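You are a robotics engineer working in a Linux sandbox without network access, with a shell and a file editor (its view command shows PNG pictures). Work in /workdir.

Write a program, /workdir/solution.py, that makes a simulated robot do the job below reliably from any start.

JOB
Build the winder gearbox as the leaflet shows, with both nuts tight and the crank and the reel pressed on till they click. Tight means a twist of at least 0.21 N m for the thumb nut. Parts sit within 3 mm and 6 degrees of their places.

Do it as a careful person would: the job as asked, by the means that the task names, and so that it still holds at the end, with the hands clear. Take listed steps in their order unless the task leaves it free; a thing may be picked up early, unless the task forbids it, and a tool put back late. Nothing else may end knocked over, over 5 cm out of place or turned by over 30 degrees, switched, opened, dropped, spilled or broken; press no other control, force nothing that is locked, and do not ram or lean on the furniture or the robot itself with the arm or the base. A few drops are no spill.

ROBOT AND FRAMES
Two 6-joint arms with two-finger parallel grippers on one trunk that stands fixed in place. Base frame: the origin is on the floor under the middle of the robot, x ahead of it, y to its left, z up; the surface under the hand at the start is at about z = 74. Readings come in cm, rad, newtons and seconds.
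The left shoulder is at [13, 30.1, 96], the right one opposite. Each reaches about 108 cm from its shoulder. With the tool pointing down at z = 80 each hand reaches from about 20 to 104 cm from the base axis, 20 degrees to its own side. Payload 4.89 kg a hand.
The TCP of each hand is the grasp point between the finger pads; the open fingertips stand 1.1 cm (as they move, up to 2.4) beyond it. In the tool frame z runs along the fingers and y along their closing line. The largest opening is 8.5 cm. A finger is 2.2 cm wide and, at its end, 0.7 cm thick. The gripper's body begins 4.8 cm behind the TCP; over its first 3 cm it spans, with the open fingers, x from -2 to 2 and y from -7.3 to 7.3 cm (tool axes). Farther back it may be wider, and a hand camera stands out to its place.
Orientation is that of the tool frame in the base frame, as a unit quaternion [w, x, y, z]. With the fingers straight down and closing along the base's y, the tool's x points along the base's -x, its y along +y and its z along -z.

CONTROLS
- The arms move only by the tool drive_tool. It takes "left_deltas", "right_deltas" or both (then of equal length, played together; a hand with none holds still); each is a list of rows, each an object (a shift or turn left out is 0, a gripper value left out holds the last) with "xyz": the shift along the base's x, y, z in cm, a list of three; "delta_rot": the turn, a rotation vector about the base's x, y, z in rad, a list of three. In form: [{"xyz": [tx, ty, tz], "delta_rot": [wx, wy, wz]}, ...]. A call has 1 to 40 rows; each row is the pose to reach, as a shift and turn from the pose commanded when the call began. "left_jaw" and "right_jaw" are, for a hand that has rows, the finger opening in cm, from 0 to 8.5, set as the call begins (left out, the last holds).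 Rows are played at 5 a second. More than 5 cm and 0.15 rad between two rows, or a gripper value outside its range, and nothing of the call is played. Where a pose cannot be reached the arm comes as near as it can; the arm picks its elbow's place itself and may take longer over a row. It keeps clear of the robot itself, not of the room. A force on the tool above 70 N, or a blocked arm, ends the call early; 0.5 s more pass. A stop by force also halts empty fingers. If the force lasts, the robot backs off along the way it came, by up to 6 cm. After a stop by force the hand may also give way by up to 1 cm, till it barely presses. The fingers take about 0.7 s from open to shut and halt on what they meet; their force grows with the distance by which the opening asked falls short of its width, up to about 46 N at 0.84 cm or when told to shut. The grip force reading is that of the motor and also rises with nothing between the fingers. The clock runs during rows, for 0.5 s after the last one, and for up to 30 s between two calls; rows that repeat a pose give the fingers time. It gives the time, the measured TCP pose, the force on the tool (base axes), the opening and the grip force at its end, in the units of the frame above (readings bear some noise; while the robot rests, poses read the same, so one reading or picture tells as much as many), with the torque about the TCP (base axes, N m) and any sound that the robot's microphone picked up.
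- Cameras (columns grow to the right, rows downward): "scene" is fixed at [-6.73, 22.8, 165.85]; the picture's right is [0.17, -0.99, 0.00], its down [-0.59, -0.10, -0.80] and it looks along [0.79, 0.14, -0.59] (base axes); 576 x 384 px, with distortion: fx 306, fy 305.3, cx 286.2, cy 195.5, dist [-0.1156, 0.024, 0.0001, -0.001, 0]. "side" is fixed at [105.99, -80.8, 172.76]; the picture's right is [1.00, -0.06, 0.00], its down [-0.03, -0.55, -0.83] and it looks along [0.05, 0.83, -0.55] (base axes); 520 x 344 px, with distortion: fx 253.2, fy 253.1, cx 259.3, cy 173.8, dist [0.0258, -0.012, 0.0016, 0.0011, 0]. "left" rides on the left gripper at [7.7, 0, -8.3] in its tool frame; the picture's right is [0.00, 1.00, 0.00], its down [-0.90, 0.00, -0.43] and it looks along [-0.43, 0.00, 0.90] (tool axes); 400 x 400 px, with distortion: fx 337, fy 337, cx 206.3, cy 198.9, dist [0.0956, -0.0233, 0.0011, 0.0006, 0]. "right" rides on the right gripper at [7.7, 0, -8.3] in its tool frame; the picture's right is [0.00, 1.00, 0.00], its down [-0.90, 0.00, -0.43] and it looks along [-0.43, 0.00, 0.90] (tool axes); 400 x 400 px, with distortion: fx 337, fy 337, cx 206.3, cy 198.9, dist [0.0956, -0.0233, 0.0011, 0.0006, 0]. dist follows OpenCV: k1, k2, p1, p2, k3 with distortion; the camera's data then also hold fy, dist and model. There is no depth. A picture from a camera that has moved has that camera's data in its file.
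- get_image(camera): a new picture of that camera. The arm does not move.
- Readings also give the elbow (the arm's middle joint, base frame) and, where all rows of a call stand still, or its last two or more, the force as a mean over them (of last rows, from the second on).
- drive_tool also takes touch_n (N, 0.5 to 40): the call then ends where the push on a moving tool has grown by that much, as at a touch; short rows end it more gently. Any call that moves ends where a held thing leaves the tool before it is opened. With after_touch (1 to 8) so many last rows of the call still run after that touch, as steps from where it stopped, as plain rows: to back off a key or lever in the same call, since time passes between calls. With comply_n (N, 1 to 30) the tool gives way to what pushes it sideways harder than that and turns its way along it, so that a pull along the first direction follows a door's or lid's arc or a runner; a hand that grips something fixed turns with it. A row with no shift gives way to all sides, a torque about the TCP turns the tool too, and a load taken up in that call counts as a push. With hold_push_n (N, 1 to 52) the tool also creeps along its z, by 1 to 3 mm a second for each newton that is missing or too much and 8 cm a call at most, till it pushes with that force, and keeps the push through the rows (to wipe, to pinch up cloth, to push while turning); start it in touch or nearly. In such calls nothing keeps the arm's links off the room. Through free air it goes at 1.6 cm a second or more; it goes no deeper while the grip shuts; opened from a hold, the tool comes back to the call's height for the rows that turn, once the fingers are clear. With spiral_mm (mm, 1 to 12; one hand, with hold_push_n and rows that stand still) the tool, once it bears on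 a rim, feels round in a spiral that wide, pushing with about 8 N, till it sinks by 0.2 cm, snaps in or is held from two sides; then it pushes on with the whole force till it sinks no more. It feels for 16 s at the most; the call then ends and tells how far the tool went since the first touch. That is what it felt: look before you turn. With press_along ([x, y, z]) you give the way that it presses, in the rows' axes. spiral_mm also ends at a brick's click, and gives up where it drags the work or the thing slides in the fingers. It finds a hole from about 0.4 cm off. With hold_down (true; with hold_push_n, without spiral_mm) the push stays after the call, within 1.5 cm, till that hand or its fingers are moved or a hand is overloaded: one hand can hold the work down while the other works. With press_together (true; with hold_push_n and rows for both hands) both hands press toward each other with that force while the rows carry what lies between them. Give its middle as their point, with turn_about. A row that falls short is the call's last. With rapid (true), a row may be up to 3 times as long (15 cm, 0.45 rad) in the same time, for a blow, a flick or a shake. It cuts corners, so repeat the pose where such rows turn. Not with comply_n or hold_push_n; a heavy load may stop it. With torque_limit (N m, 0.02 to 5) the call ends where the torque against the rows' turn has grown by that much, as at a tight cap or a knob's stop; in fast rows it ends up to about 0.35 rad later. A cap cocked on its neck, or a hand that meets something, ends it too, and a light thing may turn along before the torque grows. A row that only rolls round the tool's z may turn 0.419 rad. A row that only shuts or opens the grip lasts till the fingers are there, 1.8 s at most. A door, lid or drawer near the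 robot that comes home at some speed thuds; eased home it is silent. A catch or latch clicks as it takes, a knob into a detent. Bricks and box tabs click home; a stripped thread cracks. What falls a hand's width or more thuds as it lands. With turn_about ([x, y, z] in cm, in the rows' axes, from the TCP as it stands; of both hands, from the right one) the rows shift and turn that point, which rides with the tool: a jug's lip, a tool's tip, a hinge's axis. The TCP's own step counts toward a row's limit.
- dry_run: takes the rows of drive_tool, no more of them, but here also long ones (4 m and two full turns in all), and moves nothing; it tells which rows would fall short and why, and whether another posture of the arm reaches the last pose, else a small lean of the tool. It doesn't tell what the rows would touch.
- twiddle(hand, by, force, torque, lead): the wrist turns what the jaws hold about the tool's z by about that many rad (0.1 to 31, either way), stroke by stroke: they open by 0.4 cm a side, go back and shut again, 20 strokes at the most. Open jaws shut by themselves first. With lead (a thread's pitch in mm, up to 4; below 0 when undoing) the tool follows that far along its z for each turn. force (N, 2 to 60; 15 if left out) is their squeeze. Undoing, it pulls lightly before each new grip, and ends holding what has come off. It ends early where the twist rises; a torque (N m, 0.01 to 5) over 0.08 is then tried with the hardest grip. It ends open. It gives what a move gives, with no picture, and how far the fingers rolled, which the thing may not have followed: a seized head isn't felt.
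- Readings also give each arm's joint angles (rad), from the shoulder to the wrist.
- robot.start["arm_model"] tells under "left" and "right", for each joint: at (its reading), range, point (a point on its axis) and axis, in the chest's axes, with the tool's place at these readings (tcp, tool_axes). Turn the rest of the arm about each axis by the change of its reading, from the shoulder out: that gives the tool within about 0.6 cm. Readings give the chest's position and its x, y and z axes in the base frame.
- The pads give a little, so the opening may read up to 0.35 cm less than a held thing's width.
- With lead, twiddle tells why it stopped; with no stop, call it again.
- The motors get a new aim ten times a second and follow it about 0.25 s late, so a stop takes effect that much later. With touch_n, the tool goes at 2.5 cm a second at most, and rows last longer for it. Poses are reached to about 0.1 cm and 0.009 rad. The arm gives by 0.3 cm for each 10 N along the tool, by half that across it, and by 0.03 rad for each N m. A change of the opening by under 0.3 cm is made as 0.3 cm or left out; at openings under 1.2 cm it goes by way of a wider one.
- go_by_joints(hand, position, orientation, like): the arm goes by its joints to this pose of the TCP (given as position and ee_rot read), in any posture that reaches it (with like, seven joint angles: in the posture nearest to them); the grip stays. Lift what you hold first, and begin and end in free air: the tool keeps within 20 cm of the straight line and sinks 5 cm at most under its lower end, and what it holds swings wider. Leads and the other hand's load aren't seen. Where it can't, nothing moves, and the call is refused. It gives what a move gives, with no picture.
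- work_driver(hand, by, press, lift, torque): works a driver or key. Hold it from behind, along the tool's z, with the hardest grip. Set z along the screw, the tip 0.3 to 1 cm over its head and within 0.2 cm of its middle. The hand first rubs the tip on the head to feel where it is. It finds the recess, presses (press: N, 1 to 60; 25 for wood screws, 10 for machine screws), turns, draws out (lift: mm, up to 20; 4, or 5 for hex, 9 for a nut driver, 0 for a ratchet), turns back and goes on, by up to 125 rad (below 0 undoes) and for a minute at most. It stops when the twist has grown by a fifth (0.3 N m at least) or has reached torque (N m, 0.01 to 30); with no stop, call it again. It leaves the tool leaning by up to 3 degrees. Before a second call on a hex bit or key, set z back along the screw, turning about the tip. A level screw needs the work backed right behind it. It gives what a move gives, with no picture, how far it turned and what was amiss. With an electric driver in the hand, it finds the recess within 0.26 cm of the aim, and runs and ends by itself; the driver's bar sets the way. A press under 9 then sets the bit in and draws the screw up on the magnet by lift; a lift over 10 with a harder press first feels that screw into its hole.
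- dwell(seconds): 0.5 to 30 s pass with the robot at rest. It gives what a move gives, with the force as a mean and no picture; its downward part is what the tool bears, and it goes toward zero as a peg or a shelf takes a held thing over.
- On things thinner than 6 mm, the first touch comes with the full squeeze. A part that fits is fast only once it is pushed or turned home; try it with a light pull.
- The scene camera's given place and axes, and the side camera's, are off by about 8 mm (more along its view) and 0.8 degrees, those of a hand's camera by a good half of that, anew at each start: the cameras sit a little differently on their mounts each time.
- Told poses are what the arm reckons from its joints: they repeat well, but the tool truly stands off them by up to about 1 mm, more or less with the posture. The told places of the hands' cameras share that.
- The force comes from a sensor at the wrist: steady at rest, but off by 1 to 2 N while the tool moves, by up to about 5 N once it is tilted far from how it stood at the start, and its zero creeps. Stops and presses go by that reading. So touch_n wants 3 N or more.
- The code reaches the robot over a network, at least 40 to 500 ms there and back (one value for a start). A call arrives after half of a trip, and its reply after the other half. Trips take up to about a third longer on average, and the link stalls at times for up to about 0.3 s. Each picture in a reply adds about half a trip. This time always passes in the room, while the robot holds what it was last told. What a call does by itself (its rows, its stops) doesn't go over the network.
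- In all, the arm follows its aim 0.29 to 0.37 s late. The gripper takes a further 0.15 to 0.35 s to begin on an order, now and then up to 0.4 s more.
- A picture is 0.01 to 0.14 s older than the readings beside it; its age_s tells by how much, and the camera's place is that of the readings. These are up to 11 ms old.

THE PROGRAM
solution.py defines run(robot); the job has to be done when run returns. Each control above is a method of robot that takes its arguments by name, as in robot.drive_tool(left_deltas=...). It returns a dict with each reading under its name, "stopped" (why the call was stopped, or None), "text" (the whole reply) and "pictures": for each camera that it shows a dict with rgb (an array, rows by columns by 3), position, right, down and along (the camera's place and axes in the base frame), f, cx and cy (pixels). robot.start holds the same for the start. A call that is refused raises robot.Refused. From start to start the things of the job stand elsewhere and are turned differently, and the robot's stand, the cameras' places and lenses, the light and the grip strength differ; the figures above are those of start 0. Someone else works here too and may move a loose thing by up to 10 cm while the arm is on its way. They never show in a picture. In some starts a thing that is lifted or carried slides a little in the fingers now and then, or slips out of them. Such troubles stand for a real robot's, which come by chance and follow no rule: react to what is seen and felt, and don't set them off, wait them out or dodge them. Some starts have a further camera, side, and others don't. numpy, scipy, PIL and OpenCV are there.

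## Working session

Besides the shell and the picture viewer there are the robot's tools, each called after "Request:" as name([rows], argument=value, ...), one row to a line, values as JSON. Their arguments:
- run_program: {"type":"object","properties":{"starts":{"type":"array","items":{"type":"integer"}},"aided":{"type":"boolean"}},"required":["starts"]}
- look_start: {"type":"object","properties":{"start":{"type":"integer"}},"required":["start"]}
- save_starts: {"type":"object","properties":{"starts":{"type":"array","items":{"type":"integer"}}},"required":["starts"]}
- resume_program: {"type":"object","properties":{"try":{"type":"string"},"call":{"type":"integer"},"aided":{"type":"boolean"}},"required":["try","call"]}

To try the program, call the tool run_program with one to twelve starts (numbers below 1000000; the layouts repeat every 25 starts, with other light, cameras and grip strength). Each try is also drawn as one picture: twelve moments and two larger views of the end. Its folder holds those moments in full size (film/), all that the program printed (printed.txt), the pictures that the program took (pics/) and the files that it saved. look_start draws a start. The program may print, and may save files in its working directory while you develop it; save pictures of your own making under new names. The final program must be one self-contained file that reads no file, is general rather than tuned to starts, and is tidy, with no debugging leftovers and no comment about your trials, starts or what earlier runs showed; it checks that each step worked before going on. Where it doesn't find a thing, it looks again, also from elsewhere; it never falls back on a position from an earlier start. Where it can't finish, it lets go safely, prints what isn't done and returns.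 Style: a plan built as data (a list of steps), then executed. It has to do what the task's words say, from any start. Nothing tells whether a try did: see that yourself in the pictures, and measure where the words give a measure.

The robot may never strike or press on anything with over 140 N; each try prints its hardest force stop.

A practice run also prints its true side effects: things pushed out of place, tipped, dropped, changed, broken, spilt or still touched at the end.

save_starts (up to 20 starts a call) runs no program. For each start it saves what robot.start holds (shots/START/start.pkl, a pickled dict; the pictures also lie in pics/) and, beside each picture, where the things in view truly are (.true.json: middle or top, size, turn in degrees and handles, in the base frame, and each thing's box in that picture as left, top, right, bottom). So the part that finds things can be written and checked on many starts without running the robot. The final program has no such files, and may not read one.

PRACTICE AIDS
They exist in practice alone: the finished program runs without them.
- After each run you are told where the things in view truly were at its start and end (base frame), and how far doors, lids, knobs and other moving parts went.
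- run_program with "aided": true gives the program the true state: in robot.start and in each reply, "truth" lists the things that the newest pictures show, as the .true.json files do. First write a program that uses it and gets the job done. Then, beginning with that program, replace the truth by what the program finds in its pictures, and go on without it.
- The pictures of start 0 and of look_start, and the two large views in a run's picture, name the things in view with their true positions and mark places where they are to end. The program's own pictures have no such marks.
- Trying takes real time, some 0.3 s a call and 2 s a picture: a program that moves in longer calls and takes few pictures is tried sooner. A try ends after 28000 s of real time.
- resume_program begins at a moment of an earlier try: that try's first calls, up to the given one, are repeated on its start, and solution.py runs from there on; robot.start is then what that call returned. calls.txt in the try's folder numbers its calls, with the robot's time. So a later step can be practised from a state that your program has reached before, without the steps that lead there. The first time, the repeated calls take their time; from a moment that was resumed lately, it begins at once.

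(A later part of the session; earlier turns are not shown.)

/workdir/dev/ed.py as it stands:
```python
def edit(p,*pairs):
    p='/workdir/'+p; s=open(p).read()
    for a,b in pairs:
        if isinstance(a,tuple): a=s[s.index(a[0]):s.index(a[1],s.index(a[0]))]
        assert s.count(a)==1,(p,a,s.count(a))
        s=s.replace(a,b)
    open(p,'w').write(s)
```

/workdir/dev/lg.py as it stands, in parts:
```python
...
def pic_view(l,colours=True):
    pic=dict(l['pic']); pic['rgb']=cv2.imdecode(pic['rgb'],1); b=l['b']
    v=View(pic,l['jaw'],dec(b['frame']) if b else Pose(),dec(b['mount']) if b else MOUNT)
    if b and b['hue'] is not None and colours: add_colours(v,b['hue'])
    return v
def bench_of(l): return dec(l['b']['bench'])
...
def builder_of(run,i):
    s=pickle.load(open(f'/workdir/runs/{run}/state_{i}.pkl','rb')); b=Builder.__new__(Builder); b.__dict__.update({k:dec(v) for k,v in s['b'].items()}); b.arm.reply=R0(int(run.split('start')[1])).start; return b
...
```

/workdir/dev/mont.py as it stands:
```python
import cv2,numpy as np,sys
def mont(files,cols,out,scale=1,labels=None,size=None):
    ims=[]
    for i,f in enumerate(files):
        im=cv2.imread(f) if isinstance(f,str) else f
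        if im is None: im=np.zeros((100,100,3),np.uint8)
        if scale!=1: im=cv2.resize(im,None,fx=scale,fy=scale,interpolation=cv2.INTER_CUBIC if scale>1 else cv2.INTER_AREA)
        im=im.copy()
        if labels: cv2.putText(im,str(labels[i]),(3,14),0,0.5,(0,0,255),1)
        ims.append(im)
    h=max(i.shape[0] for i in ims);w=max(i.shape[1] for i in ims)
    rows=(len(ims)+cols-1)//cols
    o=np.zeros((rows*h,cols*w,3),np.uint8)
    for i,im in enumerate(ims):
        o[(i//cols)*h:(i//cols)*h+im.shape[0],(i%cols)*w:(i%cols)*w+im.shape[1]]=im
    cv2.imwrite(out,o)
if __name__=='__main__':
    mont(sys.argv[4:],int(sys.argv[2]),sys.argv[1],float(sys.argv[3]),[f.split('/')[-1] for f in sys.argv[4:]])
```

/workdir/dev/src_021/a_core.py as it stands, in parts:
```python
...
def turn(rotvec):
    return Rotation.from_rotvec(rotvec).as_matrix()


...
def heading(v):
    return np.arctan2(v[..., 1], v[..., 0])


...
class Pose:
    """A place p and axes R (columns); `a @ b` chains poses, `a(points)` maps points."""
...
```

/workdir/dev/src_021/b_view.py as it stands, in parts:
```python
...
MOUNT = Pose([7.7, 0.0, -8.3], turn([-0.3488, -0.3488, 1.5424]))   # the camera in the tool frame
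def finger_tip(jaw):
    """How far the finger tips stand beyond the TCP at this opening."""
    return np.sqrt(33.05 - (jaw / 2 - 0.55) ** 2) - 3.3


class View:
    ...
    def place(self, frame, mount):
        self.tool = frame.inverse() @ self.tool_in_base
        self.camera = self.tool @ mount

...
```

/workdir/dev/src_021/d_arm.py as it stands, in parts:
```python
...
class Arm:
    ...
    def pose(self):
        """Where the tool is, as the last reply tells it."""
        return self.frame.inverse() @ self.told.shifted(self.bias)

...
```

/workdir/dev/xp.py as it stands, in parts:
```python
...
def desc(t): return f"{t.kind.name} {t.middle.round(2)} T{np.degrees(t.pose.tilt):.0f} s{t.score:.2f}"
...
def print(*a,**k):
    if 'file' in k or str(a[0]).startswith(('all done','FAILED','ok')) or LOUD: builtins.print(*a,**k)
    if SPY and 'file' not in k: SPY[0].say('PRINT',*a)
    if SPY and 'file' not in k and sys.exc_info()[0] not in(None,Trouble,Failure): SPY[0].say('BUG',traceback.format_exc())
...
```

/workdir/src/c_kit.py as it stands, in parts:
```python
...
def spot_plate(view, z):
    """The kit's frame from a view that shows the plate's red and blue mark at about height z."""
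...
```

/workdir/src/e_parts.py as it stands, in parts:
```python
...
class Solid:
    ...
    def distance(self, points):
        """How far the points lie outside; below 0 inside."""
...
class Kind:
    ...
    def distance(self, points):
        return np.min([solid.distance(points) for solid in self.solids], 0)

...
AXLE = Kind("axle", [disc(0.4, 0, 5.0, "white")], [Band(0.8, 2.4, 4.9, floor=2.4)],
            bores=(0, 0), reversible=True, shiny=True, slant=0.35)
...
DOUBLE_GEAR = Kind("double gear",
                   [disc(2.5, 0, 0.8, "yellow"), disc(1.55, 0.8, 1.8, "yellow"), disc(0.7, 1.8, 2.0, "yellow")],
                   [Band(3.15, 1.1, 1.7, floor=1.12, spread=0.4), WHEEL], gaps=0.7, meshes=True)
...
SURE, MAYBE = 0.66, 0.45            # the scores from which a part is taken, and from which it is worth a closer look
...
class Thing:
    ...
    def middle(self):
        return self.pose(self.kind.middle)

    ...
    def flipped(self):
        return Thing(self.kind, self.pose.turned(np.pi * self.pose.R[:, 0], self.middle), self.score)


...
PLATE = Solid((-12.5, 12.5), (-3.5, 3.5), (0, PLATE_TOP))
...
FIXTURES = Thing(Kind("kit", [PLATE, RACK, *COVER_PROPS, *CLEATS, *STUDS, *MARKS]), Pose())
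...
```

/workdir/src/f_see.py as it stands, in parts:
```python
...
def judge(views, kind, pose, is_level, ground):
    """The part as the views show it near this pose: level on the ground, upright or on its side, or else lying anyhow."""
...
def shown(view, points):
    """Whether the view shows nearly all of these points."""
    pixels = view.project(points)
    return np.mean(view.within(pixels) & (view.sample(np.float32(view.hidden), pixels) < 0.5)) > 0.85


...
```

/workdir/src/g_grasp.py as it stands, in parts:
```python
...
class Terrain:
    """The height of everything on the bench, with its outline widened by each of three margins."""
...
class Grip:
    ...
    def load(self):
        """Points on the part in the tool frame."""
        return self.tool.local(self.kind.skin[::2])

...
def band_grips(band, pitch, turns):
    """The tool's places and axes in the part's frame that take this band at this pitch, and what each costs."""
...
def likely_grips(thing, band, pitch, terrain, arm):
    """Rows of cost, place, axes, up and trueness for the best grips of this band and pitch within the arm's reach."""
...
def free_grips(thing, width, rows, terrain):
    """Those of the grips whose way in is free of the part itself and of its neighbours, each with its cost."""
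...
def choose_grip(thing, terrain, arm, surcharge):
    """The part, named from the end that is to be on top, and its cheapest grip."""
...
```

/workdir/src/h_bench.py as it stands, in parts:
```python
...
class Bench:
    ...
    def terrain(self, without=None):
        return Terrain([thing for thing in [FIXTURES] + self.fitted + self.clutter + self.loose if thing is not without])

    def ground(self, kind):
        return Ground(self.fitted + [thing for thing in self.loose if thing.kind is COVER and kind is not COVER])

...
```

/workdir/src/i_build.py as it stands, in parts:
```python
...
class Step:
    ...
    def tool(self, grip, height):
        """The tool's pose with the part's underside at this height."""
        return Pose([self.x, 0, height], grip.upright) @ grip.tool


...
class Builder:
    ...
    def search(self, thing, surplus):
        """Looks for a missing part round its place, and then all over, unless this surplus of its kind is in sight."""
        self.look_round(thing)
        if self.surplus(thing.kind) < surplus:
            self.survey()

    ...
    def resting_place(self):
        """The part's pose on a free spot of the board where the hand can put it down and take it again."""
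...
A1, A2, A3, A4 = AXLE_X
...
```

```bash
cd /workdir; sed -n 270,510p src/i_build.py; cat src/z_run.py
```

```text
        for spot in spots[np.argsort(cost)]:
            poses = [Pose(spot - lowest * Z - turn(a * Z) @ lean @ grip.kind.middle * [1, 1, 0], turn(a * Z) @ lean)
                     for a in np.arange(0, 6.2, np.pi / 8)]
            for pose in sorted(poses, key=lambda pose: np.linalg.norm(rotvec((pose @ grip.tool).R @ arm.aim.R.T))):
                tool = pose @ grip.tool
                way = np.array([tool.p - back * tool.axis + 0.15 * Z for back in (0, 1.5, 3, 4.5)])
                axes = np.array([tool.R] * len(way))
                if (arm.reaches(way, axes, 2).all() and arm.reaches(spot + 6 * Z, tool_axes(0), 2)
                        and terrain.room(way, axes, (grip.width, grip.opening), terrain.WIDE).min() > -0.1):
                    return pose
        raise Trouble(f"there is no free spot to put the {grip.kind.name} down")

    def put_down(self):
        """Stands the held part on the board, to take it anew."""
        arm, grip = self.arm, self.grip
        tool = self.resting_place() @ grip.tool
        self.travel(self.raised(tool.shifted(2.5 * Z)))
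        arm.go(tool.shifted(-0.5 * Z), step=0.25, touch_n=4)
        self.bench.loose.append(self.held)
        self.grip = self.mislaid = None
        arm.set_jaw(grip.opening)
        self.withdraw()

    def fetch(self, step):
        """Gets a part for this step truly into the fingers, standing it up first if it lies or leans."""
        for _ in range(4):
            self.pick(step)
            if self.grip.is_true:
                return
            self.put_down()
        raise Trouble(f"the {step.kind.name} will not stand upright")

    def lower(self, step):
        """Carries the held part over its place and lowers it to its seat."""
        arm, grip = self.arm, self.grip
        self.travel(step.tool(grip, step.entry + 1.8))
        if not self.is_holding:
            raise Trouble(f"the {step.kind.name} has slipped out of the fingers")
        view = self.look()
        if step.kind is not AXLE and has_slid(view, step.kind, view.tool @ grip.tool.inverse()):
            self.alarm(f"the {step.kind.name} has slid in the fingers")
        arm.sounds.clear()
        arm.go(step.tool(grip, step.entry + 0.5), step=0.45, touch_n=5, settle=0)
        for attempt in range(4):
            arm.go(arm.aim.shifted((step.seat - 0.35 - self.held.pose.p[2]) * Z), step=0.2, touch_n=5)
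            if self.is_down(step, step.slack):
                return
            if step.kind.meshes and self.held.pose.p[2] < step.seat + 1.2 and attempt != 2:
                self.mesh()
            else:
                arm.push([arm.aim] * 3, 15 if step.kind is AXLE else 10, spiral_mm=6 if attempt else 4,
                         press_along=(arm.frame.R @ -Z).tolist())
            if self.is_down(step, 0.7 if step.kind is AXLE and attempt else step.slack):
                return
            if np.hypot(*(self.held.pose.p - step.x * X)[:2]) > 0.8:
                break
        raise Trouble(f"the {step.kind.name} does not go down onto its seat")

    def is_down(self, step, slack):
        """Whether the part is on its seat, or has left the fingers when its shaft could guide it there."""
        height = self.held.pose.p[2]
        if not self.is_holding and height > step.entry - 0.5:
            raise Trouble(f"the {step.kind.name} has slipped out of the fingers")
        return height < step.seat + slack or not self.is_holding

    def mesh(self):
        """Rocks a gear that stands on its neighbour's teeth, under a light push."""
        arm, middle = self.arm, self.held.pose.p
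        angles = 0.15 * np.sin(np.linspace(0, 2 * np.pi, 17))
        arm.push([arm.aim.turned(angle * Z, middle) for angle in angles], 5)

    def let_go(self, step):
        """Leaves the part in its place."""
        grip, self.grip, self.mislaid = self.grip, None, None
        self.unplaced.remove(step)
        self.bench.fitted.append(Thing(grip.kind, Pose([step.x, 0, step.seat], grip.upright)))
        self.arm.set_jaw(grip.opening)
        self.withdraw()

    def confirm(self, step):
        """Looks whether the part just let go of is on its seat; if that is not plain, whether it lies elsewhere."""
        view, thing = self.look(), self.bench.fitted[-1]
        if rating([view], step.kind, refine([view], step.kind, thing.pose, LEVEL / 2, (0.25, 0.15))) < 0.2:
            self.search(thing, 1)
            if self.surplus(step.kind) > 0:
                self.unplaced.append(step)
                self.bench.fitted.remove(thing)
                raise Trouble(f"the {step.kind.name} has not stayed on its seat")

    def touch(self, step, x):
        """Sets the shut finger tips on the part at x; gives how far it stands above its place there."""
        top = Pose([x, 0, step.seat + step.kind.solids[0].head[0, 2] + finger_tip(0)], tool_axes(0))
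        self.travel(top.shifted(2.5 * Z), 0)
        self.arm.go(top.shifted(-0.5 * Z), step=0.3, touch_n=5)
        return self.arm.pose.p[2] - top.p[2]

    def twiddle(self, angle):
        """Turns the nut down, or up for an angle below 0; gives how far it went and whether it came to a stop."""
        arm, turned = self.arm, 0.0
        while turned < abs(angle):
            reply = arm.call("twiddle", hand=arm.hand, by=12.5 * np.sign(angle), force=15, torque=TIGHT,
                             lead=THREAD * np.sign(angle))
            if reply["stopped"]:
                return turned, reply["stopped"]
            turned += 12.5
        return turned, None

    # ---- the actions of the plan

    def fit(self, step):
        if step in self.unplaced:
            self.fetch(step)
            self.lower(step)
            self.let_go(step)
            self.confirm(step)

    def screw_on(self, step):
        if step in self.unplaced:
            self.fetch(step)
            self.lower(step)
            turned, stopped = self.twiddle(2 * THREAD_ANGLE)
            if "torque" not in str(stopped) or turned < 0.6 * THREAD_ANGLE:
                self.twiddle(-turned - 25)
                self.arm.set_jaw(0)
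                raise Trouble("the nut did not run down and come tight")
            self.let_go(step)

    def press_down(self, step):
        """Feels whether the part is right down on its seat, and presses it harder and harder where it is not."""
        arm = self.arm
        for force in (10, 15, 20, 25, 30):
            is_seated = True
            for x in (-8.5, 8.5) if step.kind is COVER else (step.x,):
                if self.touch(step, x) > 0.2:
                    is_seated = False
                    arm.push([arm.aim] * 8, force)
                self.move(arm.aim.shifted(1.5 * Z), step=0.75)
            if is_seated:
                return
        raise Failure(f"the {step.kind.name} stays above its seat")

    def press_home(self, step):
        """Presses on the part, harder and harder, till it clicks."""
        arm = self.arm
        for force in (22, 32, 42, 52):
            if arm.has_clicked:
                break
            self.touch(step, step.x)
            arm.push([arm.aim] * 12, force)
            self.move(arm.aim.shifted(1.5 * Z), step=0.75)
        if not arm.has_clicked:
            raise Trouble(f"the {step.kind.name} does not click")

    def line_up(self, step):
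        """Turns the crank, if need be, till its arm points at the reel."""
        arm, hub = self.arm, np.array([step.x, 0, step.seat])
        for _ in range(4):
            view = self.view(hub + 2 * X, 17)
            if view is None:
                raise Trouble("the crank cannot be brought into view")
            angle = crank_angle(view, hub)
            if abs(angle) < 0.04:
                return
            tool = Pose(hub + (0.35 + finger_tip(2.2)) * Z, tool_axes(angle))
            self.travel(tool.shifted(3.5 * Z), 4.0)
            self.move(tool, step=0.5, touch_n=6)
            arm.set_jaw(0)
            arm.go(Pose(tool.p, tool_axes(0)), settle=2, torque_limit=0.5)
            arm.set_jaw(4.0)
            self.withdraw()
            self.press_home(step)
        raise Failure("the crank's arm does not stay turned toward the reel")

    # ---- running the plan

    def recover(self):
        """After a mishap: puts down what the hand still holds, or else looks for what it has lost."""
        arm = self.arm
        if self.is_holding:
            self.move(self.raised(arm.aim, arm.aim.p[2] + 2), step=1.0)
            self.put_down()
            return
        if self.grip:
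            self.mislaid, self.grip = self.held, None
        arm.set_jaw(arm.jaw + 1.5)
        self.withdraw()
        if self.mislaid:
            mislaid, self.mislaid = self.mislaid, None
            mislaid.score = MAYBE + 0.01
            self.search(mislaid, 0)

    def persist(self, name, action, *arguments):
        """Runs an action till it has gone through without a mishap."""
        self.tried, self.alarms = [], 0
        for attempt in range(self.ATTEMPTS):
            try:
                if attempt:
                    self.recover()
                return action(*arguments)
            except (Trouble, self.arm.robot.Refused, ValueError, IndexError, cv2.error) as trouble:
                print(f"{name}: {trouble}")
        raise Failure("too many attempts have failed")

    def stand_clear(self):
        """Puts down what the hand holds, and lifts it well away."""
        if self.grip:
            self.recover()
        self.move(self.raised(self.arm.aim, 25), jaw=self.arm.jaw)


A1, A2, A3, A4 = AXLE_X
PLAN = [
    *(Step("fit", AXLE, x, seat=0.8, entry=2.0) for x in AXLE_X),
    *(Step("press_down", AXLE, x, seat=0.8) for x in AXLE_X),
    Step("fit", CRANK_GEAR, A1, seat=2.0, entry=5.8),
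    Step("fit", SHORT_SPACER, A3, seat=2.0, entry=5.8),
    Step("fit", LONG_SPACER, A4, seat=2.0, entry=5.8),
    Step("fit", DOUBLE_GEAR, A2, seat=2.0, entry=5.8),
    Step("fit", DOUBLE_GEAR, A3, seat=3.0, entry=5.8),
    Step("fit", SHORT_SPACER, A2, seat=4.0, entry=5.8),
    Step("fit", REEL_GEAR, A4, seat=4.0, entry=5.8),
    *(Step("fit", PILLAR, x, seat=2.0, entry=7.2) for x in STUD_X),
    Step("fit", COVER, 0.0, seat=5.1, entry=7.2, slack=1.4),
    Step("press_down", COVER, 0.0, seat=5.1),
    *(Step("screw_on", NUT, x, seat=6.45, entry=7.2) for x in STUD_X),
    Step("fit", CRANK, A1, seat=6.25, entry=7.1),
    Step("press_home", CRANK, A1, seat=6.1),
    Step("fit", REEL, A4, seat=6.25, entry=7.1),
    Step("press_home", REEL, A4, seat=6.1),
    Step("line_up", CRANK, A1, seat=6.1),
]


def run(robot):
    builder, to_do = None, list(PLAN)
    try:
        builder = Builder(find_kit(robot), PLAN)
        builder.persist("measure the kit", builder.measure_kit)
        builder.persist("look over the bench", builder.survey)
        while to_do:
            builder.persist(to_do[0], getattr(builder, to_do[0].action), to_do[0])
            to_do.pop(0)
        print("The gearbox is built.")
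    except (Failure, robot.Refused) as failure:
        print(f"Giving up: {failure}. Not done:", "; ".join(map(str, to_do)))
    if builder:
        try:
            builder.persist("stand clear", builder.stand_clear)
        except Failure:
            print("The hand could not be drawn clear.")
```

```bash
cd /workdir; cat dev/xp.py dev/bx.sh dev/lg.py dev/ed.py dev/t_a.py dev/t_ins.py
```

```text
# ---- development harness (not part of the final program)
import pickle, os, time, io, traceback, sys
np.set_printoptions(precision=2, suppress=True, linewidth=170)
KINDS={k.name:k for k in (CRANK_GEAR, DOUBLE_GEAR, REEL_GEAR, SHORT_SPACER, LONG_SPACER, PILLAR, NUT, CRANK, REEL, AXLE, COVER)}
TRUE={'crank gear':'crank gear','double gear':'double gear','reel gear':'reel gear','short spacer':'short spacer','long spacer':'long spacer','pillar':'metal pillar','thumb nut':'thumb nut','crank':'crank','reel':'take-up reel','axle':'steel axle','cover':'acrylic cover'}
def enc(o):
    if isinstance(o,Kind): return ('#K',o.name) if o.name in KINDS else ('#C',o.solids[0].middle,o.solids[0].half)
    if isinstance(o,Step): return ('#T',str(o))
    if isinstance(o,(Pose,Thing,Grip,Bench,Arm)): return ('#O',type(o).__name__,{k:enc(v) for k,v in vars(o).items() if k not in('robot','reply')})
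    if isinstance(o,list): return [enc(x) for x in o]
    if isinstance(o,set): return {enc(x) for x in o}
    return o
def dec(o):
    if isinstance(o,tuple) and o and isinstance(o[0],str):
        if o[0]=='#K': return KINDS[o[1]]
        if o[0]=='#S': return [p for p in PLAN if p.action!='press_down'][o[1]]
        if o[0]=='#T': return next(p for p in PLAN if str(p)==o[1])
        if o[0]=='#C': return Kind('clutter',[Solid(*zip(o[1]-o[2],o[1]+o[2]))])
        if o[0]=='#O':
            c=globals()[o[1]]; x=c.__new__(c); x.__dict__.update({k:dec(v) for k,v in o[2].items()})
            if c is Bench: x.__dict__.setdefault('strays',set())
            return x
    if isinstance(o,list): return [dec(x) for x in o]
    if isinstance(o,set): return {dec(x) for x in o}
    return o
def words(t): return ' '.join(l.split('; the commanded')[0] for l in t.split('\n') if not l.startswith(('left_','right_','chest','time','left joints','right joints')))
class Spy:
    def __init__(s, robot):
        s.r=robot; s.Refused=robot.Refused; s.start=robot.start; s.n=0; s.log=[]; s.truth=robot.start.get('truth') or []; s.state=robot.start; s.b=None; s.step=-1; s.f=open('trace.txt','w'); s.calls=[]
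    def say(s,*a): print(f"[{s.n} t{s.state['time']:.0f} p{len(s.log)}]",*a,file=s.f,flush=True)
    def __getattr__(s, name):
        f=getattr(s.r,name)
        def g(**kw):
            o=f(**kw); s.n+=1
            if o.get('truth') is not None: s.truth=o['truth']
            tag='/'.join(fr.name for fr in traceback.extract_stack() if hasattr(Builder,fr.name) and fr.name not in('look','view','persist','move'))
            if name=='get_image':
                c=kw['camera']; pic=dict(o['pictures'][c]); pic['rgb']=cv2.imencode('.png',np.uint8(pic['rgb']))[1]
                b=s.b; s.log.append(dict(n=s.n,name=tag,step=s.step,cam=c,pic=pic,jaw=s.state[c+'_gripper_width'],truth=s.truth,
                    b=b and dict(frame=enc(b.arm.frame),mount=enc(b.arm.mount),hue=b.hue,grip=enc(b.grip),bench=enc(b.bench))))
                if 'heard' in o['text']: s.say('  !',name,words(o['text'])[:300])
            elif 'time' in o:
                s.state=o; t=words(o['text'])
                s.calls.append((s.n,s.step,tag,name,{k:(len(v) if k.endswith('deltas') else v) for k,v in kw.items()},{k:v for k,v in o.items() if k not in('pictures','truth')}))
                if any(w in t for w in('sound','thud','click','crack','heard')) or (o['stopped'] and 'as was asked' not in str(o['stopped'])): s.say('  !',name,t[:300])
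            return o
        return g
def brief(arm): return f"F{arm.force.round(1)} w{arm.jaw:.2f} | "+words(arm.reply['text'])[:170]
def desc(t): return f"{t.kind.name} {t.middle.round(2)} T{np.degrees(t.pose.tilt):.0f} s{t.score:.2f}"
_slide=slide
def slide(view,kind,pose):
    r=_slide(view,kind,pose)
    if SPY: SPY[0].say('  slide',np.round(r,2))
    return r
SPY=[]
_push=Arm.push
def push(s,poses,force,**k):
    _push(s,poses,force,**k); b=s.robot.b
    s.robot.say('  push',force,k.get('spiral_mm'),b.grip and b.held.pose.p,[words(c[5]['text'])[:150] for c in s.robot.calls[-7:] if 'hold_push_n' in c[4]][-1],'| after',s.force.round(1),s.pose.p)
Arm.push=push
class Dev(Builder):
    def vs(s,thing):
        T=[(s.arm.frame.local(t['centre']),t) for t in s.arm.robot.truth if t['name']==TRUE[thing.kind.name]]
        if not T: return ''
        c,t=min(T,key=lambda x:np.linalg.norm(x[0]-thing.middle)); return f"truth-est {(c-thing.middle).round(2)} T{t.get('tilt')}"
    def note(s,*a): s.arm.robot.say(' ',*a)
    def inspect(s,thing,*a):
        r=super().inspect(thing,*a); s.note('inspect',desc(thing),'->',r[0] and desc(r[0]),s.vs(r[0] or thing)); return r
    def survey(s,*a):
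        t0=time.process_time(); super().survey(*a); s.note('survey',f'cpu {time.process_time()-t0:.0f}','; '.join(desc(t) for t in s.bench.loose),'CLUTTER',[(t.pose.p[:2].round().tolist(),t.kind.solids[0].half.round(1).tolist()) for t in s.bench.clutter])
    def look_round(s,thing):
        super().look_round(thing); s.note('look_round',desc(thing),'->','; '.join(desc(t)+' '+s.vs(t) for t in s.bench.loose if t.kind is thing.kind))
    def pick(s,step):
        super().pick(step); g=s.grip; tip=g.tool.p+finger_tip(g.width)*g.tool.R[:,2]
        s.note('picked',f"w{s.arm.jaw:.2f} pitch{np.degrees(np.arccos(np.clip(-g.tool.R[2,2],-1,1))):.0f} rest{np.degrees(np.arccos(min(g.up[2],1))):.0f} true{int(g.is_true)} rough{int(g.is_rough)} tip{tip.round(2)}")
    def look(s):
        v=super().look()
        if s.grip: s.note('held',s.vs(Thing(s.grip.kind,v.tool@s.grip.tool.inverse())))
        return v
    def is_down(s,step,slack):
        s.note('down?',f"h-seat {s.held.pose.p[2]-step.seat:.2f} xy {(s.held.pose.p-step.x*X)[:2]}",brief(s.arm)[:90]); return super().is_down(step,slack)
    def confirm(s,step):
        super().confirm(step); s.note('left',s.vs(s.bench.fitted[-1]))
    def touch(s,*a):
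        r=super().touch(*a); s.note('touch',round(r,2),brief(s.arm)[:60]); return r
    def twiddle(s,*a):
        r=super().twiddle(*a); s.note('twiddle',r,s.held.pose.p); return r
    def recover(s):
        s.note('RECOVER',s.arm.pose.p,brief(s.arm)); super().recover()
import builtins; LOUD=False
def print(*a,**k):
    if 'file' in k or str(a[0]).startswith(('all done','FAILED','ok')) or LOUD: builtins.print(*a,**k)
    if SPY and 'file' not in k: SPY[0].say('PRINT',*a)
    if SPY and 'file' not in k and sys.exc_info()[0] not in(None,Trouble,Failure): SPY[0].say('BUG',traceback.format_exc())
DROPS=0; DUE=set(); RNG=[]
_drive=Arm.drive
def drive(s,poses,jaw=None,**k):
    spy=s.robot; b=getattr(spy,'b',None)
    if b and b.grip and spy.step in DUE and len(poses)>=5 and not k:
        DUE.discard(spy.step); n=int(RNG[0].integers(1,len(poses)-2)); _drive(s,poses[:n]); spy.say('INJECT drop at',b.held.middle)
        _drive(s,poses[n:],s.jaw+1.5); _drive(s,poses[-1:]*3); return _drive(s,poses[-1:]*2,0)
    return _drive(s,poses,jaw,**k)
Arm.drive=drive
def save(spy,b,i):
    pickle.dump(dict(n=spy.n,i=i,b={k:enc(v) for k,v in vars(b).items() if not isinstance(v,View)}),open(f'state_{i}.pkl','wb'))
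def begin(robot):
    spy=Spy(robot); SPY.append(spy); i=0
    if RESUME:
        s=pickle.load(open(RESUME,'rb')); b=Dev.__new__(Dev); b.__dict__.update({k:dec(v) for k,v in s['b'].items()}); b.arm.robot=spy; b.arm.reply=spy.start; spy.n=s['n']; spy.b=b; i=s['i']
    else:
        b=spy.b=Dev(find_kit(spy),PLAN); b.persist('measure',b.measure_kit); b.persist('survey',b.survey)
    return spy,b,i
def finish():
    pickle.dump(SPY[0].log,open('log.pkl','wb')); pickle.dump(SPY[0].calls,open('calls.pkl','wb'))
def run(robot):
    i=-1
    try:
        spy,b,i=begin(robot)
        RNG.append(np.random.default_rng(int(abs(b.arm.mount.p[0]*1e7))%100000)); DUE.update(RNG[0].choice([n for n,p in enumerate(PLAN) if p.entry],DROPS,replace=False).tolist())
        for i in (STEPS or range(i,len(PLAN))):
            spy.step=i; save(spy,b,i); spy.say('STEP',i,PLAN[i]); b.persist(PLAN[i],getattr(b,PLAN[i].action),PLAN[i])
        b.persist('clear',b.stand_clear); print('all done',round(spy.state['time']))
    except Exception:
        SPY[0].say(traceback.format_exc()); print('FAILED at',i,traceback.format_exc()[-100:])
    finally: finish()
#!/bin/bash
# build a development version: bx.sh [state.pkl] [steps]
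cd /workdir; cat src/[a-y]_*.py dev/xp.py > solution.py
echo "RESUME='$1'; STEPS=${2:-None}" >> solution.py; python3 -c "
exec(open('solution.py').read())
if RESUME: print('call',pickle.load(open(RESUME,'rb'))['n'])"
import sys,glob,pickle,time;sys.path.insert(0,'/workdir/dev')
exec(open('/workdir/dev/off.py').read())
exec(open('/workdir/dev/xp.py').read())
np.set_printoptions(precision=2,suppress=True,linewidth=170)
def pic_view(l,colours=True):
    pic=dict(l['pic']); pic['rgb']=cv2.imdecode(pic['rgb'],1); b=l['b']
    v=View(pic,l['jaw'],dec(b['frame']) if b else Pose(),dec(b['mount']) if b else MOUNT)
    if b and b['hue'] is not None and colours: add_colours(v,b['hue'])
    return v
def bench_of(l): return dec(l['b']['bench'])
def grip_of(l): return dec(l['b']['grip'])
def truth_of(l,name=None):
    f=dec(l['b']['frame']); return [(t['name'],f.local(t['centre']),t.get('tilt'),t) for t in l['truth'] if name in(None,t['name'])]
class R0:
    def __init__(s,st): s.start=pickle.load(open(f'/workdir/shots/{st%25}/start.pkl','rb'))
def builder_of(run,i):
    s=pickle.load(open(f'/workdir/runs/{run}/state_{i}.pkl','rb')); b=Builder.__new__(Builder); b.__dict__.update({k:dec(v) for k,v in s['b'].items()}); b.arm.reply=R0(int(run.split('start')[1])).start; return b
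LOUD=True
def edit(p,*pairs):
    p='/workdir/'+p; s=open(p).read()
    for a,b in pairs:
        if isinstance(a,tuple): a=s[s.index(a[0]):s.index(a[1],s.index(a[0]))]
        assert s.count(a)==1,(p,a,s.count(a))
        s=s.replace(a,b)
    open(p,'w').write(s)
exec(open('/workdir/dev/lg.py').read())
if 'plate' in sys.argv:
  out=[]
  for run in sorted(glob.glob('/workdir/runs/0[12][18]_*')):
    L=load(run.split('/')[-1]); c=[t for l in L[:8] for t in l['truth'] if t['name']=='gearbox base'][0]['centre']; row=[]
    for l in [l for l in L[:6] if not l['b']]+[l for l in L[:8] if 'measure' in l['name']][:1]:
        v=pic_view(l,False); v.place(Pose(),MOUNT); f=spot_plate(v,77.); row.append(f and f"{np.linalg.norm((f.p-c)[:2]):.1f}/{np.degrees(heading(f.R[:,0])):.0f}")
    out.append(run.split('start')[1]+str(row).replace("'",''))
  print(*out)
else:
  out=[]
  for run in sorted(glob.glob('/workdir/runs/018_*'))+['021_start117']:
    L=load(run.split('/')[-1]); S=[l for l in L if 'inspect' in l['name'] and l['step']==(13 if '018' in run else 17)]
    S=S[2:4] if '021' in run else S[:2]
    if S: V=[pic_view(l) for l in S]; G=Ground([]); out.append('/'.join(f"{judge(V,COVER,Pose(COVER_REST),lv,G).score:.2f}" for lv in(1,0)))
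  print('cover level/free',*out)
  L=load('021_start109'); l=L[45]; B=bench_of(l); B.strays.add(DOUBLE_GEAR); B.notice([pic_view(l)],[DOUBLE_GEAR],np.zeros(3),16); print([desc(t) for t in B.loose if t.kind is DOUBLE_GEAR],truth_of(l,'double gear')[0][1:3])
# usage: t_ins.py kind run-glob : recognition on the logged pairs of close views
exec(open('/workdir/dev/lg.py').read())
name=sys.argv[1]; kind=KINDS[name]
def pairs():
    if 'ds' in sys.argv:
        for st,t,c,V in closes(TRUE[name]):
            for v in V: add_colours(v,hue_of(st))
            yield f'ds{st}',V,c,t['tilt']
    for run in sorted(glob.glob('/workdir/runs/'+sys.argv[2])):
        run=run.split('/')[-1]; L=load(run); seen=[]
        for a,b in zip(L,L[1:]):
            if not('inspect' in a['name'] and 'inspect' in b['name'] and a['b']): continue
            va,vb=pic_view(a,False),pic_view(b,False)
            for _,c,tl,_ in truth_of(b,TRUE[name]):
                if np.linalg.norm(va.project(c)-[106,170])<25 and np.linalg.norm(vb.project(c)-[306,170])<25 and all(np.linalg.norm(c-s)>.5 for s in seen):
                    seen.append(c); yield run[4:],[pic_view(a),pic_view(b)],c,tl
out=[]
for tag,V,c,tl in pairs():
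    f=spot_things(V,[kind],[FIXTURES],Ground([]),(c,3),0.3); t=max(f,key=lambda t:t.score,default=None)
    out.append(f"{tag.replace('start','')} T{tl}:"+(f"{np.degrees(t.pose.tilt):.0f} s{t.score:.2f} e{np.linalg.norm(t.middle-c):.2f}" if t else 'NONE'))
print(' | '.join(out))
```

```bash
cd /workdir; sed -i "s#glob.glob('/workdir/runs/0\[12\]\[18\]_\*')#glob.glob('/workdir/runs/018_*')+glob.glob('/workdir/runs/021_*')#" dev/t_a.py; python3 dev/t_a.py plate; cat dev/off.py | head -40; cat dev/m7.py
```

```text
import sys,glob,pickle,time;sys.path.insert(0,'/workdir/dev')
from mont import *
for f in sorted(glob.glob('/workdir/src/[a-y]_*.py')): exec(compile(open(f).read(),f,'exec'))
np.set_printoptions(precision=3,suppress=True,linewidth=170)
def load(f): return pickle.load(open(f'/workdir/runs/{f}/log.pkl','rb'))
def mkview(l,frame=Pose(),mount=MOUNT): return View(l['pic'],l['state'][l['cam']+'_gripper_width'],frame,mount)
def canvas(v,c=None,half=200,s=2,gamma=0.8):
    c=np.array([199.5,199.5]) if c is None else np.round(c)+.5
    im=cv2.getRectSubPix(np.uint8(255*(v.rgb[:,:,::-1]/255)**gamma),(2*half,2*half),(float(c[0]),float(c[1])))
    im=cv2.resize(im,None,fx=s,fy=s,interpolation=cv2.INTER_CUBIC)
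    def dots(px,col=(0,0,255),r=1):
        for q in np.reshape(px,(-1,2)): cv2.circle(im,tuple(np.int32((((q-c)+half)*s-.5)*16)),int(r*16),col,-1,cv2.LINE_AA,4)
    return im,dots
DS=[0,2,3,9,10,15,18,21]
CAL={k:(Pose(*v[:2]),Pose(*v[2:])) for k,v in pickle.load(open('/workdir/dev/cal.pkl','rb')).items()}
def closes(name):
    "yields (start, truth thing, centre in kit frame, [views])"
    for st in DS:
        L=load(f'007_start{st}'); f,m=CAL[st]; C=[l for l in L if l['name']=='close' and l['part']['name']==name]
        for a,b in zip(C[::2],C[1::2]): yield st,a['part'],f.local(a['part']['centre']),[mkview(a,f,m),mkview(b,f,m)]
NAMES={'crank gear':CRANK_GEAR,'double gear':DOUBLE_GEAR,'reel gear':REEL_GEAR,'short spacer':SHORT_SPACER,'long spacer':LONG_SPACER,'metal pillar':PILLAR,'thumb nut':NUT,'crank':CRANK,'take-up reel':REEL,'steel axle':AXLE}
HUE={}
def hue_of(st):
    if st not in HUE: HUE[st]=wood_hue([mkview(l,*CAL[st]) for l in load(f'007_start{st}')[:4]])
    return HUE[st]
def overlay(v,kind,pose,half=None,s=None,gamma=.8):
    half=half or int(1.25*kind.radius*v.scale(pose(kind.middle))); im,d=canvas(v,v.project(pose(kind.middle)),half,s or 110/half,gamma); sk=Sketch(v,kind,pose)
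    for k in range(len(kind.colours)): d(v.project(pose(sk.outline(k+1).points)),(255,0,255) if k==0 else (255,255,0),.8)
    if sk.mouth() is not None: d(v.project(pose(sk.mouth().points)),(0,255,0),.8)
    return im

def run(robot):
    try:
        spy,b,i=begin(robot); arm=b.arm; rng=np.random.default_rng(int(abs(arm.mount.p[0]*1e6))%100000)
        spots=[(rng.uniform(-22,-15),rng.uniform(7,12)),(rng.uniform(-16,-8),rng.uniform(3,9)),(rng.uniform(-8,4),rng.uniform(-2,2)),(rng.uniform(-14,-4),rng.uniform(5,13))]
        for k,(x,y) in enumerate(spots):
            b.persist('fetch',b.fetch,PLAN[k]); g=b.grip
            b.travel(Pose([x,y,rng.uniform(3.5,6)],turn(rng.uniform(-.5,0)*Z)@g.upright)@g.tool); b.grip=None; arm.set_jaw(3); arm.call('dwell',seconds=3)
            b.move(b.raised(arm.aim,16)); b.view(np.array([x,y,0]),33); spy.say('DROP',x,y,[(t[1].round(1).tolist(),t[2]) for t in [(t['name'],arm.frame.local(t['centre']),t.get('tilt')) for t in spy.truth if t['name']=='steel axle']])
        b.fetch(PLAN[13]); g=b.grip
        b.travel(Pose([rng.uniform(-3,8),rng.uniform(6,13),rng.uniform(3,6)],turn(rng.uniform(-.5,.5)*Z)@g.upright)@g.tool); b.grip=None; arm.set_jaw(7); arm.call('dwell',seconds=3); b.move(b.raised(arm.aim,18))
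        T={}
        for x,y in SURVEY:
            b.view(np.array([x,y,0.]),33); spy.log[-1]['name']='survey2'
            for t in spy.truth:
                if t['name'] in('steel axle','acrylic cover'): T[tuple(np.round(t['centre']))]=t
        for t in T.values():
            c=arm.frame.local(t['centre']); spy.say('AT',t['name'],c,t.get('tilt'))
            d,ap=(34,30) if 'cover' in t['name'] else (20,100)
            for side in(-1,1):
                if b.view(c,d,(206+side*ap,170)): spy.log[-1].update(name='close',part=t)
        print('ok')
    except Exception:
        SPY[0].say(traceback.format_exc()); print('FAILED',traceback.format_exc()[-300:])
    finally: finish()Traceback (most recent call last):
  File "/workdir/dev/t_a.py", line 5, in <module>
    L=load(run.split('/')[-1]); c=[t for l in L[:8] for t in l['truth'] if t['name']=='gearbox base'][0]['centre']; row=[]
                                  ~~~~~~~~~~~~~~~~~~~~~~~~~~~~~~~~~~~~~~~~~~~~~~~~~~~~~~~~~~~~~~~~~~~^^^
IndexError: list index out of range
```

```bash
cd /workdir; python3 - <<'E'
exec(open('/workdir/dev/lg.py').read())
out=[]
for run in sorted(glob.glob('/workdir/runs/018_*')+glob.glob('/workdir/runs/021_*')):
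    try: L=load(run.split('/')[-1])
    except Exception as e: out.append(run[-3:]+'nolog'); continue
    st=int(run.split('start')[1])%25
    T=[t for f in glob.glob(f'/workdir/shots/{st}/pics/*.true.json') for t in __import__('json').load(open(f)).get('things',[]) ] if 0 else [t for l in L for t in l['truth'] if t['name']=='gearbox base']
    c=T[0]['centre'] if T else [0,0,0]; row=[]
    for l in [l for l in L[:6] if not l['b']]+[l for l in L[:8] if 'measure' in l['name']][:1]:
        v=pic_view(l,False); v.place(Pose(),MOUNT); f=spot_plate(v,77.); row.append(f and f"{np.linalg.norm((f.p-c)[:2]):.1f}/{np.degrees(heading(f.R[:,0])):.0f}")
    out.append(run.split('start')[1]+str(row).replace("'",''))
print(*out)
E
```

```text
1[0.7/-135, 0.5/-135] 10[0.6/-135, 0.4/-135] 12[0.6/-180, 0.5/-180] 15[0.2/-135, 0.3/-135] 18[0.6/-135, 0.5/-135] 19[0.6/-135, 0.4/-135] 2[0.4/-180, 0.3/-180] 21[0.6/-136, 0.3/-136] 22[0.4/-135, 0.1/-135] 3[0.7/-135, 0.9/-135] 5[78.1/-135, 78.3/-136] 8[0.9/-135, 0.6/-135] 100[0.6/-135, 0.5/-135] 104[1.0/-135, 0.5/-135] 106[79.4/-135, 78.4/-135] 107[0.8/-135, 0.4/-135] 109[0.2/-134, 0.2/-135] 111[1.1/-135, 0.8/-135] 113[0.2/-135, 0.3/-135] 114[0.7/-135, 0.6/-135] 116[0.6/-135, 0.3/-135] 117[0.4/-134, 0.3/-135] 120[0.9/-136, 0.8/-135] 124[78.3/-180, 78.9/-180]
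```

```bash
cd /workdir; python3 - <<'E'
exec(open('dev/ed.py').read())
edit('src/i_build.py',("""            mislaid.score = MAYBE + 0.01
            self.search(mislaid, 0)
""","""            self.search(mislaid, 0)
            step = self.unplaced[0]
            if step.kind.bores[0] and PLATE.distance(mislaid.middle * [1, 1, 0]) < 2:
                self.bench.loose.append(Thing(step.kind, Pose([step.x, 0, step.seat]), 0.6))    # it may have dropped on
"""))
E
cat > dev/t_b.py <<'E'
exec(open('/workdir/dev/lg.py').read())
L=load('021_start109'); 
for n in range(44,52):
    l=L[n]; B=bench_of(l); v=pic_view(l); p=Pose([A2,0,2]) if 'A2' in globals() else Pose([-1.9,0,2])
    if shown(v,p(DOUBLE_GEAR.skin)): print(n,l['name'],desc(judge([v],DOUBLE_GEAR,p,True,B.ground(None))))
# seat ratings of each kind in the pictures taken after letting go
R={}
for run in sorted(glob.glob('/workdir/runs/021_*')):
    try: L=load(run.split('/')[-1])
    except Exception: continue
    for l in L:
        if l['name'].endswith('confirm'):
            B=bench_of(l); t=B.fitted.pop(); j=judge([pic_view(l)],t.kind,t.pose,True,B.ground(t.kind))
            R.setdefault(t.kind.name,[]).append(f"{j.score:.2f}/{j.pose.p[2]-t.pose.p[2]:.1f}")
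for k in R: print(k,*R[k][:12])
E
python3 dev/t_b.py
cat > dev/t_c.py <<'E'
exec(open('/workdir/dev/lg.py').read())
rng=np.random.default_rng(1)
for run in ('021_start100','021_start124'):
  b=builder_of(run,1); arm=b.arm
  for k in range(10):
    c=np.array([rng.uniform(-26,0),rng.uniform(5,9),.4]); R=turn(rng.uniform(0,6.3)*Z)@turn(np.pi/2*Y); t=Thing(AXLE,Pose(c-R@AXLE.middle,R))
    t0=time.time()
    try:
        th,g=choose_grip(t,b.bench.terrain(),arm,lambda *a:0); tool=th.pose@g.tool; b.grip=g; tip=g.tool.p+finger_tip(g.width)*g.tool.R[:,2]
        s=f"pitch{np.degrees(np.arccos(np.clip(-g.tool.R[2,2],-1,1))):.0f} camup{int(g.tool.R[2,0]>0)} rest{np.degrees(np.arccos(min(g.up[2],1))):.0f} rough{int(g.is_rough)} tip{tip.round(2)}"
        s+=f" put {b.resting_place().p}"
    except Trouble as e: s=str(e)
    print(c.round(),f"{np.degrees(heading(R[:,2])):.0f}",s,f"{time.time()-t0:.1f}s")
E
python3 dev/t_c.py
```

```text
44 fit/lower double gear [-1.91  0.02  3.  ] T0 s0.80
45 recover/recover/look_round/look_round double gear [-1.9  -0.03  3.  ] T0 s0.91
49 recover/recover/survey/survey double gear [-1.86 -0.06  3.  ] T0 s0.87
50 recover/recover/survey/survey double gear [-1.98 -0.    3.  ] T0 s0.89
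axle 0.55/0.0 0.05/-0.0 0.37/-0.0 0.37/-0.0 0.67/-0.0 0.67/0.0 0.05/-0.0 0.61/-0.0 0.05/-0.0 0.74/0.0 0.78/-0.0 0.80/-0.0
crank gear 0.86/0.0 0.87/0.0 0.86/0.0 0.85/0.0 0.86/0.0
short spacer 0.83/0.0 0.90/0.0 0.38/0.0 0.86/0.0 0.39/0.0 0.84/0.0
long spacer 0.89/0.0 0.90/0.0 0.85/0.0 0.89/0.0
double gear 0.83/0.0 0.45/-1.0 0.80/0.0 0.42/-1.0 0.80/0.0 0.39/-1.0
reel gear 0.14/-2.0 0.10/-2.0
pillar 0.73/-0.0 0.78/0.0 0.72/-0.0 0.73/0.0
cover 0.57/1.8
crank 0.63/-0.6
reel 0.65/-0.6
[-13.   9.   0.] 52 pitch110 camup0 rest60 rough0 tip[-0.  -0.   3.8] put [-26.47  -3.47   0.35] 0.4s
[-1.  6.  0.] 153 pitch110 camup0 rest60 rough0 tip[-0.   0.   3.6] put [-26.47  -3.47   0.35] 0.4s
[-4.  7.  0.] -162 pitch70 camup1 rest0 rough0 tip[ 0.  -0.   3.6] put [-28.  -5.   0.] 0.1s
[-25.   8.   0.] -166 pitch110 camup0 rest60 rough0 tip[-0.   0.   5.4] put [-26.47  -3.47   0.35] 0.3s
[-17.   8.   0.] 109 pitch60 camup1 rest0 rough0 tip[-0.2  0.   3.4] put [-28.  -5.   0.] 0.1s
[-14.   6.   0.] 146 pitch110 camup0 rest60 rough0 tip[-0.   0.   3.6] put [-26.47  -3.47   0.35] 0.3s
[-21.   6.   0.] -89 pitch110 camup0 rest60 rough0 tip[-0.   0.   3.6] put [-26.47  -3.47   0.35] 0.3s
[-19.   7.   0.] -6 pitch110 camup0 rest60 rough0 tip[-0.   0.   4.8] put [-26.47  -3.47   0.35] 0.4s
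[-1.  8.  0.] -165 pitch90 camup0 rest90 rough1 tip[0.2 0.  2.5] put [-27.04  -7.31   0.4 ] 0.4s
[-19.   6.   0.] -10 pitch110 camup0 rest60 rough0 tip[-0.   0.   5.8] put [-26.47  -3.47   0.35] 0.3s
[-13.   5.   0.] -135 the fingers cannot get at the axle 0.3s
[-6.  7.  0.] -29 pitch70 camup1 rest0 rough0 tip[ 0. -0.  4.] put [20.  9.  0.] 0.1s
[-25.   7.   0.] 166 pitch110 camup0 rest60 rough0 tip[-0.   0.   3.6] put [20.83  7.    0.35] 0.3s
[-24.   8.   0.] -52 pitch110 camup0 rest60 rough0 tip[-0.  -0.   3.6] put [20.83  7.    0.35] 0.3s
[-11.   6.   0.] -57 the fingers cannot get at the axle 0.4s
[-13.   7.   0.] -88 the fingers cannot get at the axle 0.4s
[-22.   8.   0.] -113 pitch110 camup0 rest60 rough0 tip[-0.   0.   3.8] put [20.83  7.    0.35] 0.3s
[-6.  6.  0.] -70 pitch70 camup1 rest0 rough0 tip[ 0.  -0.   3.6] put [20.  9.  0.] 0.1s
[-21.   5.   0.] -51 pitch110 camup0 rest60 rough0 tip[-0.   0.   5.4] put [20.83  7.    0.35] 0.3s
[-4.  9.  0.] 170 the fingers cannot get at the axle 0.4s
```

```bash
cd /workdir; cat > dev/t_d.py <<'E'
exec(open('/workdir/dev/lg.py').read())
b=builder_of('021_start100',1); arm=b.arm; T=Terrain([FIXTURES])
for h in (0,52,109,180,-89):
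    c=np.array([-21,6,.4]); R=turn(np.radians(h)*Z)@turn(np.pi/2*Y); t=Thing(AXLE,Pose(c-R@AXLE.middle,R)); o=[]
    for w in (t,t.flipped()):
      for p in(-70,-60,50):
        rows=likely_grips(w,AXLE.bands[0],np.radians(p),T,arm); f=free_grips(w,.8,rows,T) if rows else []
        o.append(f"{p}:{len(rows)}/{len(f)}/{min([x[0] for x in f],default=0):.1f}")
    print(h,*o)
p,R,c=band_grips(AXLE.bands[0],np.radians(-70),np.zeros(1)); tips=p+finger_tip(.8)*R[:,:,2]
for u in np.unique(tips[:,0].round(2)): m=np.abs(tips[:,0]-u)<.01; print(u,m.sum(),c[m].min().round(2),end='; ')
print(R[0])
E
python3 dev/t_d.py
```

```text
0 -70:4/8/6.4 -60:4/8/6.7 50:0/0/0.0 -70:0/0/0.0 -60:0/0/0.0 50:0/0/0.0
52 -70:4/8/6.5 -60:4/8/6.8 50:0/0/0.0 -70:4/8/6.5 -60:4/8/6.8 50:0/0/0.0
109 -70:0/0/0.0 -60:0/0/0.0 50:0/0/0.0 -70:4/8/6.4 -60:4/6/6.7 50:0/0/0.0
180 -70:0/0/0.0 -60:0/0/0.0 50:0/0/0.0 -70:4/8/6.4 -60:4/8/6.7 50:0/0/0.0
-89 -70:4/8/6.4 -60:4/8/6.8 50:0/0/0.0 -70:0/0/0.0 -60:0/0/0.0 50:0/0/0.0
0.0 4 2.47; 0.1 5 1.54; 0.2 6 0.59; 0.3 8 0.4; 0.4 9 0.34; 0.5 10 0.28; 0.6 10 0.27; 0.7 10 0.29; 0.8 10 0.3; 0.9 10 0.32; 1.0 10 0.34; 1.1 9 0.37; 1.2 9 0.39; 1.3 9 0.41; 1.4 9 0.44; 1.5 9 0.46; 1.6 9 0.49; 1.7 8 0.52; 1.8 8 0.55; [[ 0.34  0.    0.94]
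 [ 0.   -1.    0.  ]
 [ 0.94  0.   -0.34]]
```

```bash
cd /workdir; cat > dev/t_d.py <<'E'
exec(open('/workdir/dev/lg.py').read())
b=builder_of('021_start100',1); arm=b.arm; T=b.bench.terrain()
print([desc(t) for t in b.bench.loose if t.middle[0]<0])
for x,y,h in ((-21,6,-89),(-19,6,-10),(-25,8,-166),(-13,9,52)):
    c=np.array([x,y,.4]); R=turn(np.radians(h)*Z)@turn(np.pi/2*Y); t=Thing(AXLE,Pose(c-R@AXLE.middle,R)); o=[]
    for w in (t,t.flipped()):
      for p in(-70,-60,110):
        rows=likely_grips(w,AXLE.bands[0],np.radians(p),T,arm); f=free_grips(w,.8,rows,T) if rows else []
        o.append(f"{p}:{len(rows)}/{len(f)}/{min([x[0] for x in f],default=0):.1f}")
    print(h,*o)
E
python3 dev/t_d.py
```

```text
['axle [-21.15  13.5    2.5 ] T0 s1.00', 'axle [-25.15  13.5    2.5 ] T0 s1.00', 'axle [-29.15  13.5    2.5 ] T0 s1.00', 'double gear [-18.88   3.05   1.  ] T0 s0.88', 'reel gear [-10.96  -9.79   1.55] T0 s0.83', 'crank gear [-20.64  -8.09   2.52] T0 s0.78', 'reel [-4.29 19.34  0.84] T18 s0.76', 'pillar [-35.73  13.09   0.68] T37 s0.64', 'double gear [-40.82  22.36  -0.21] T6 s0.60', 'short spacer [-41.22  12.37  -0.24] T41 s0.57', 'reel [-38.76  13.17   1.79] T67 s0.55', 'double gear [-33.71   3.05   1.26] T40 s0.51', 'thumb nut [-1.69 18.65  0.79] T50 s0.46']
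-89 -70:0/0/0.0 -60:0/0/0.0 110:0/0/0.0 -70:0/0/0.0 -60:0/0/0.0 110:12/24/11.1
-10 -70:0/0/0.0 -60:0/0/0.0 110:0/0/0.0 -70:0/0/0.0 -60:0/0/0.0 110:4/3/12.6
-166 -70:0/0/0.0 -60:0/0/0.0 110:12/3/11.5 -70:4/0/0.0 -60:4/0/0.0 110:0/0/0.0
52 -70:0/0/0.0 -60:0/0/0.0 110:0/0/0.0 -70:4/0/0.0 -60:4/0/0.0 110:12/22/11.2
```

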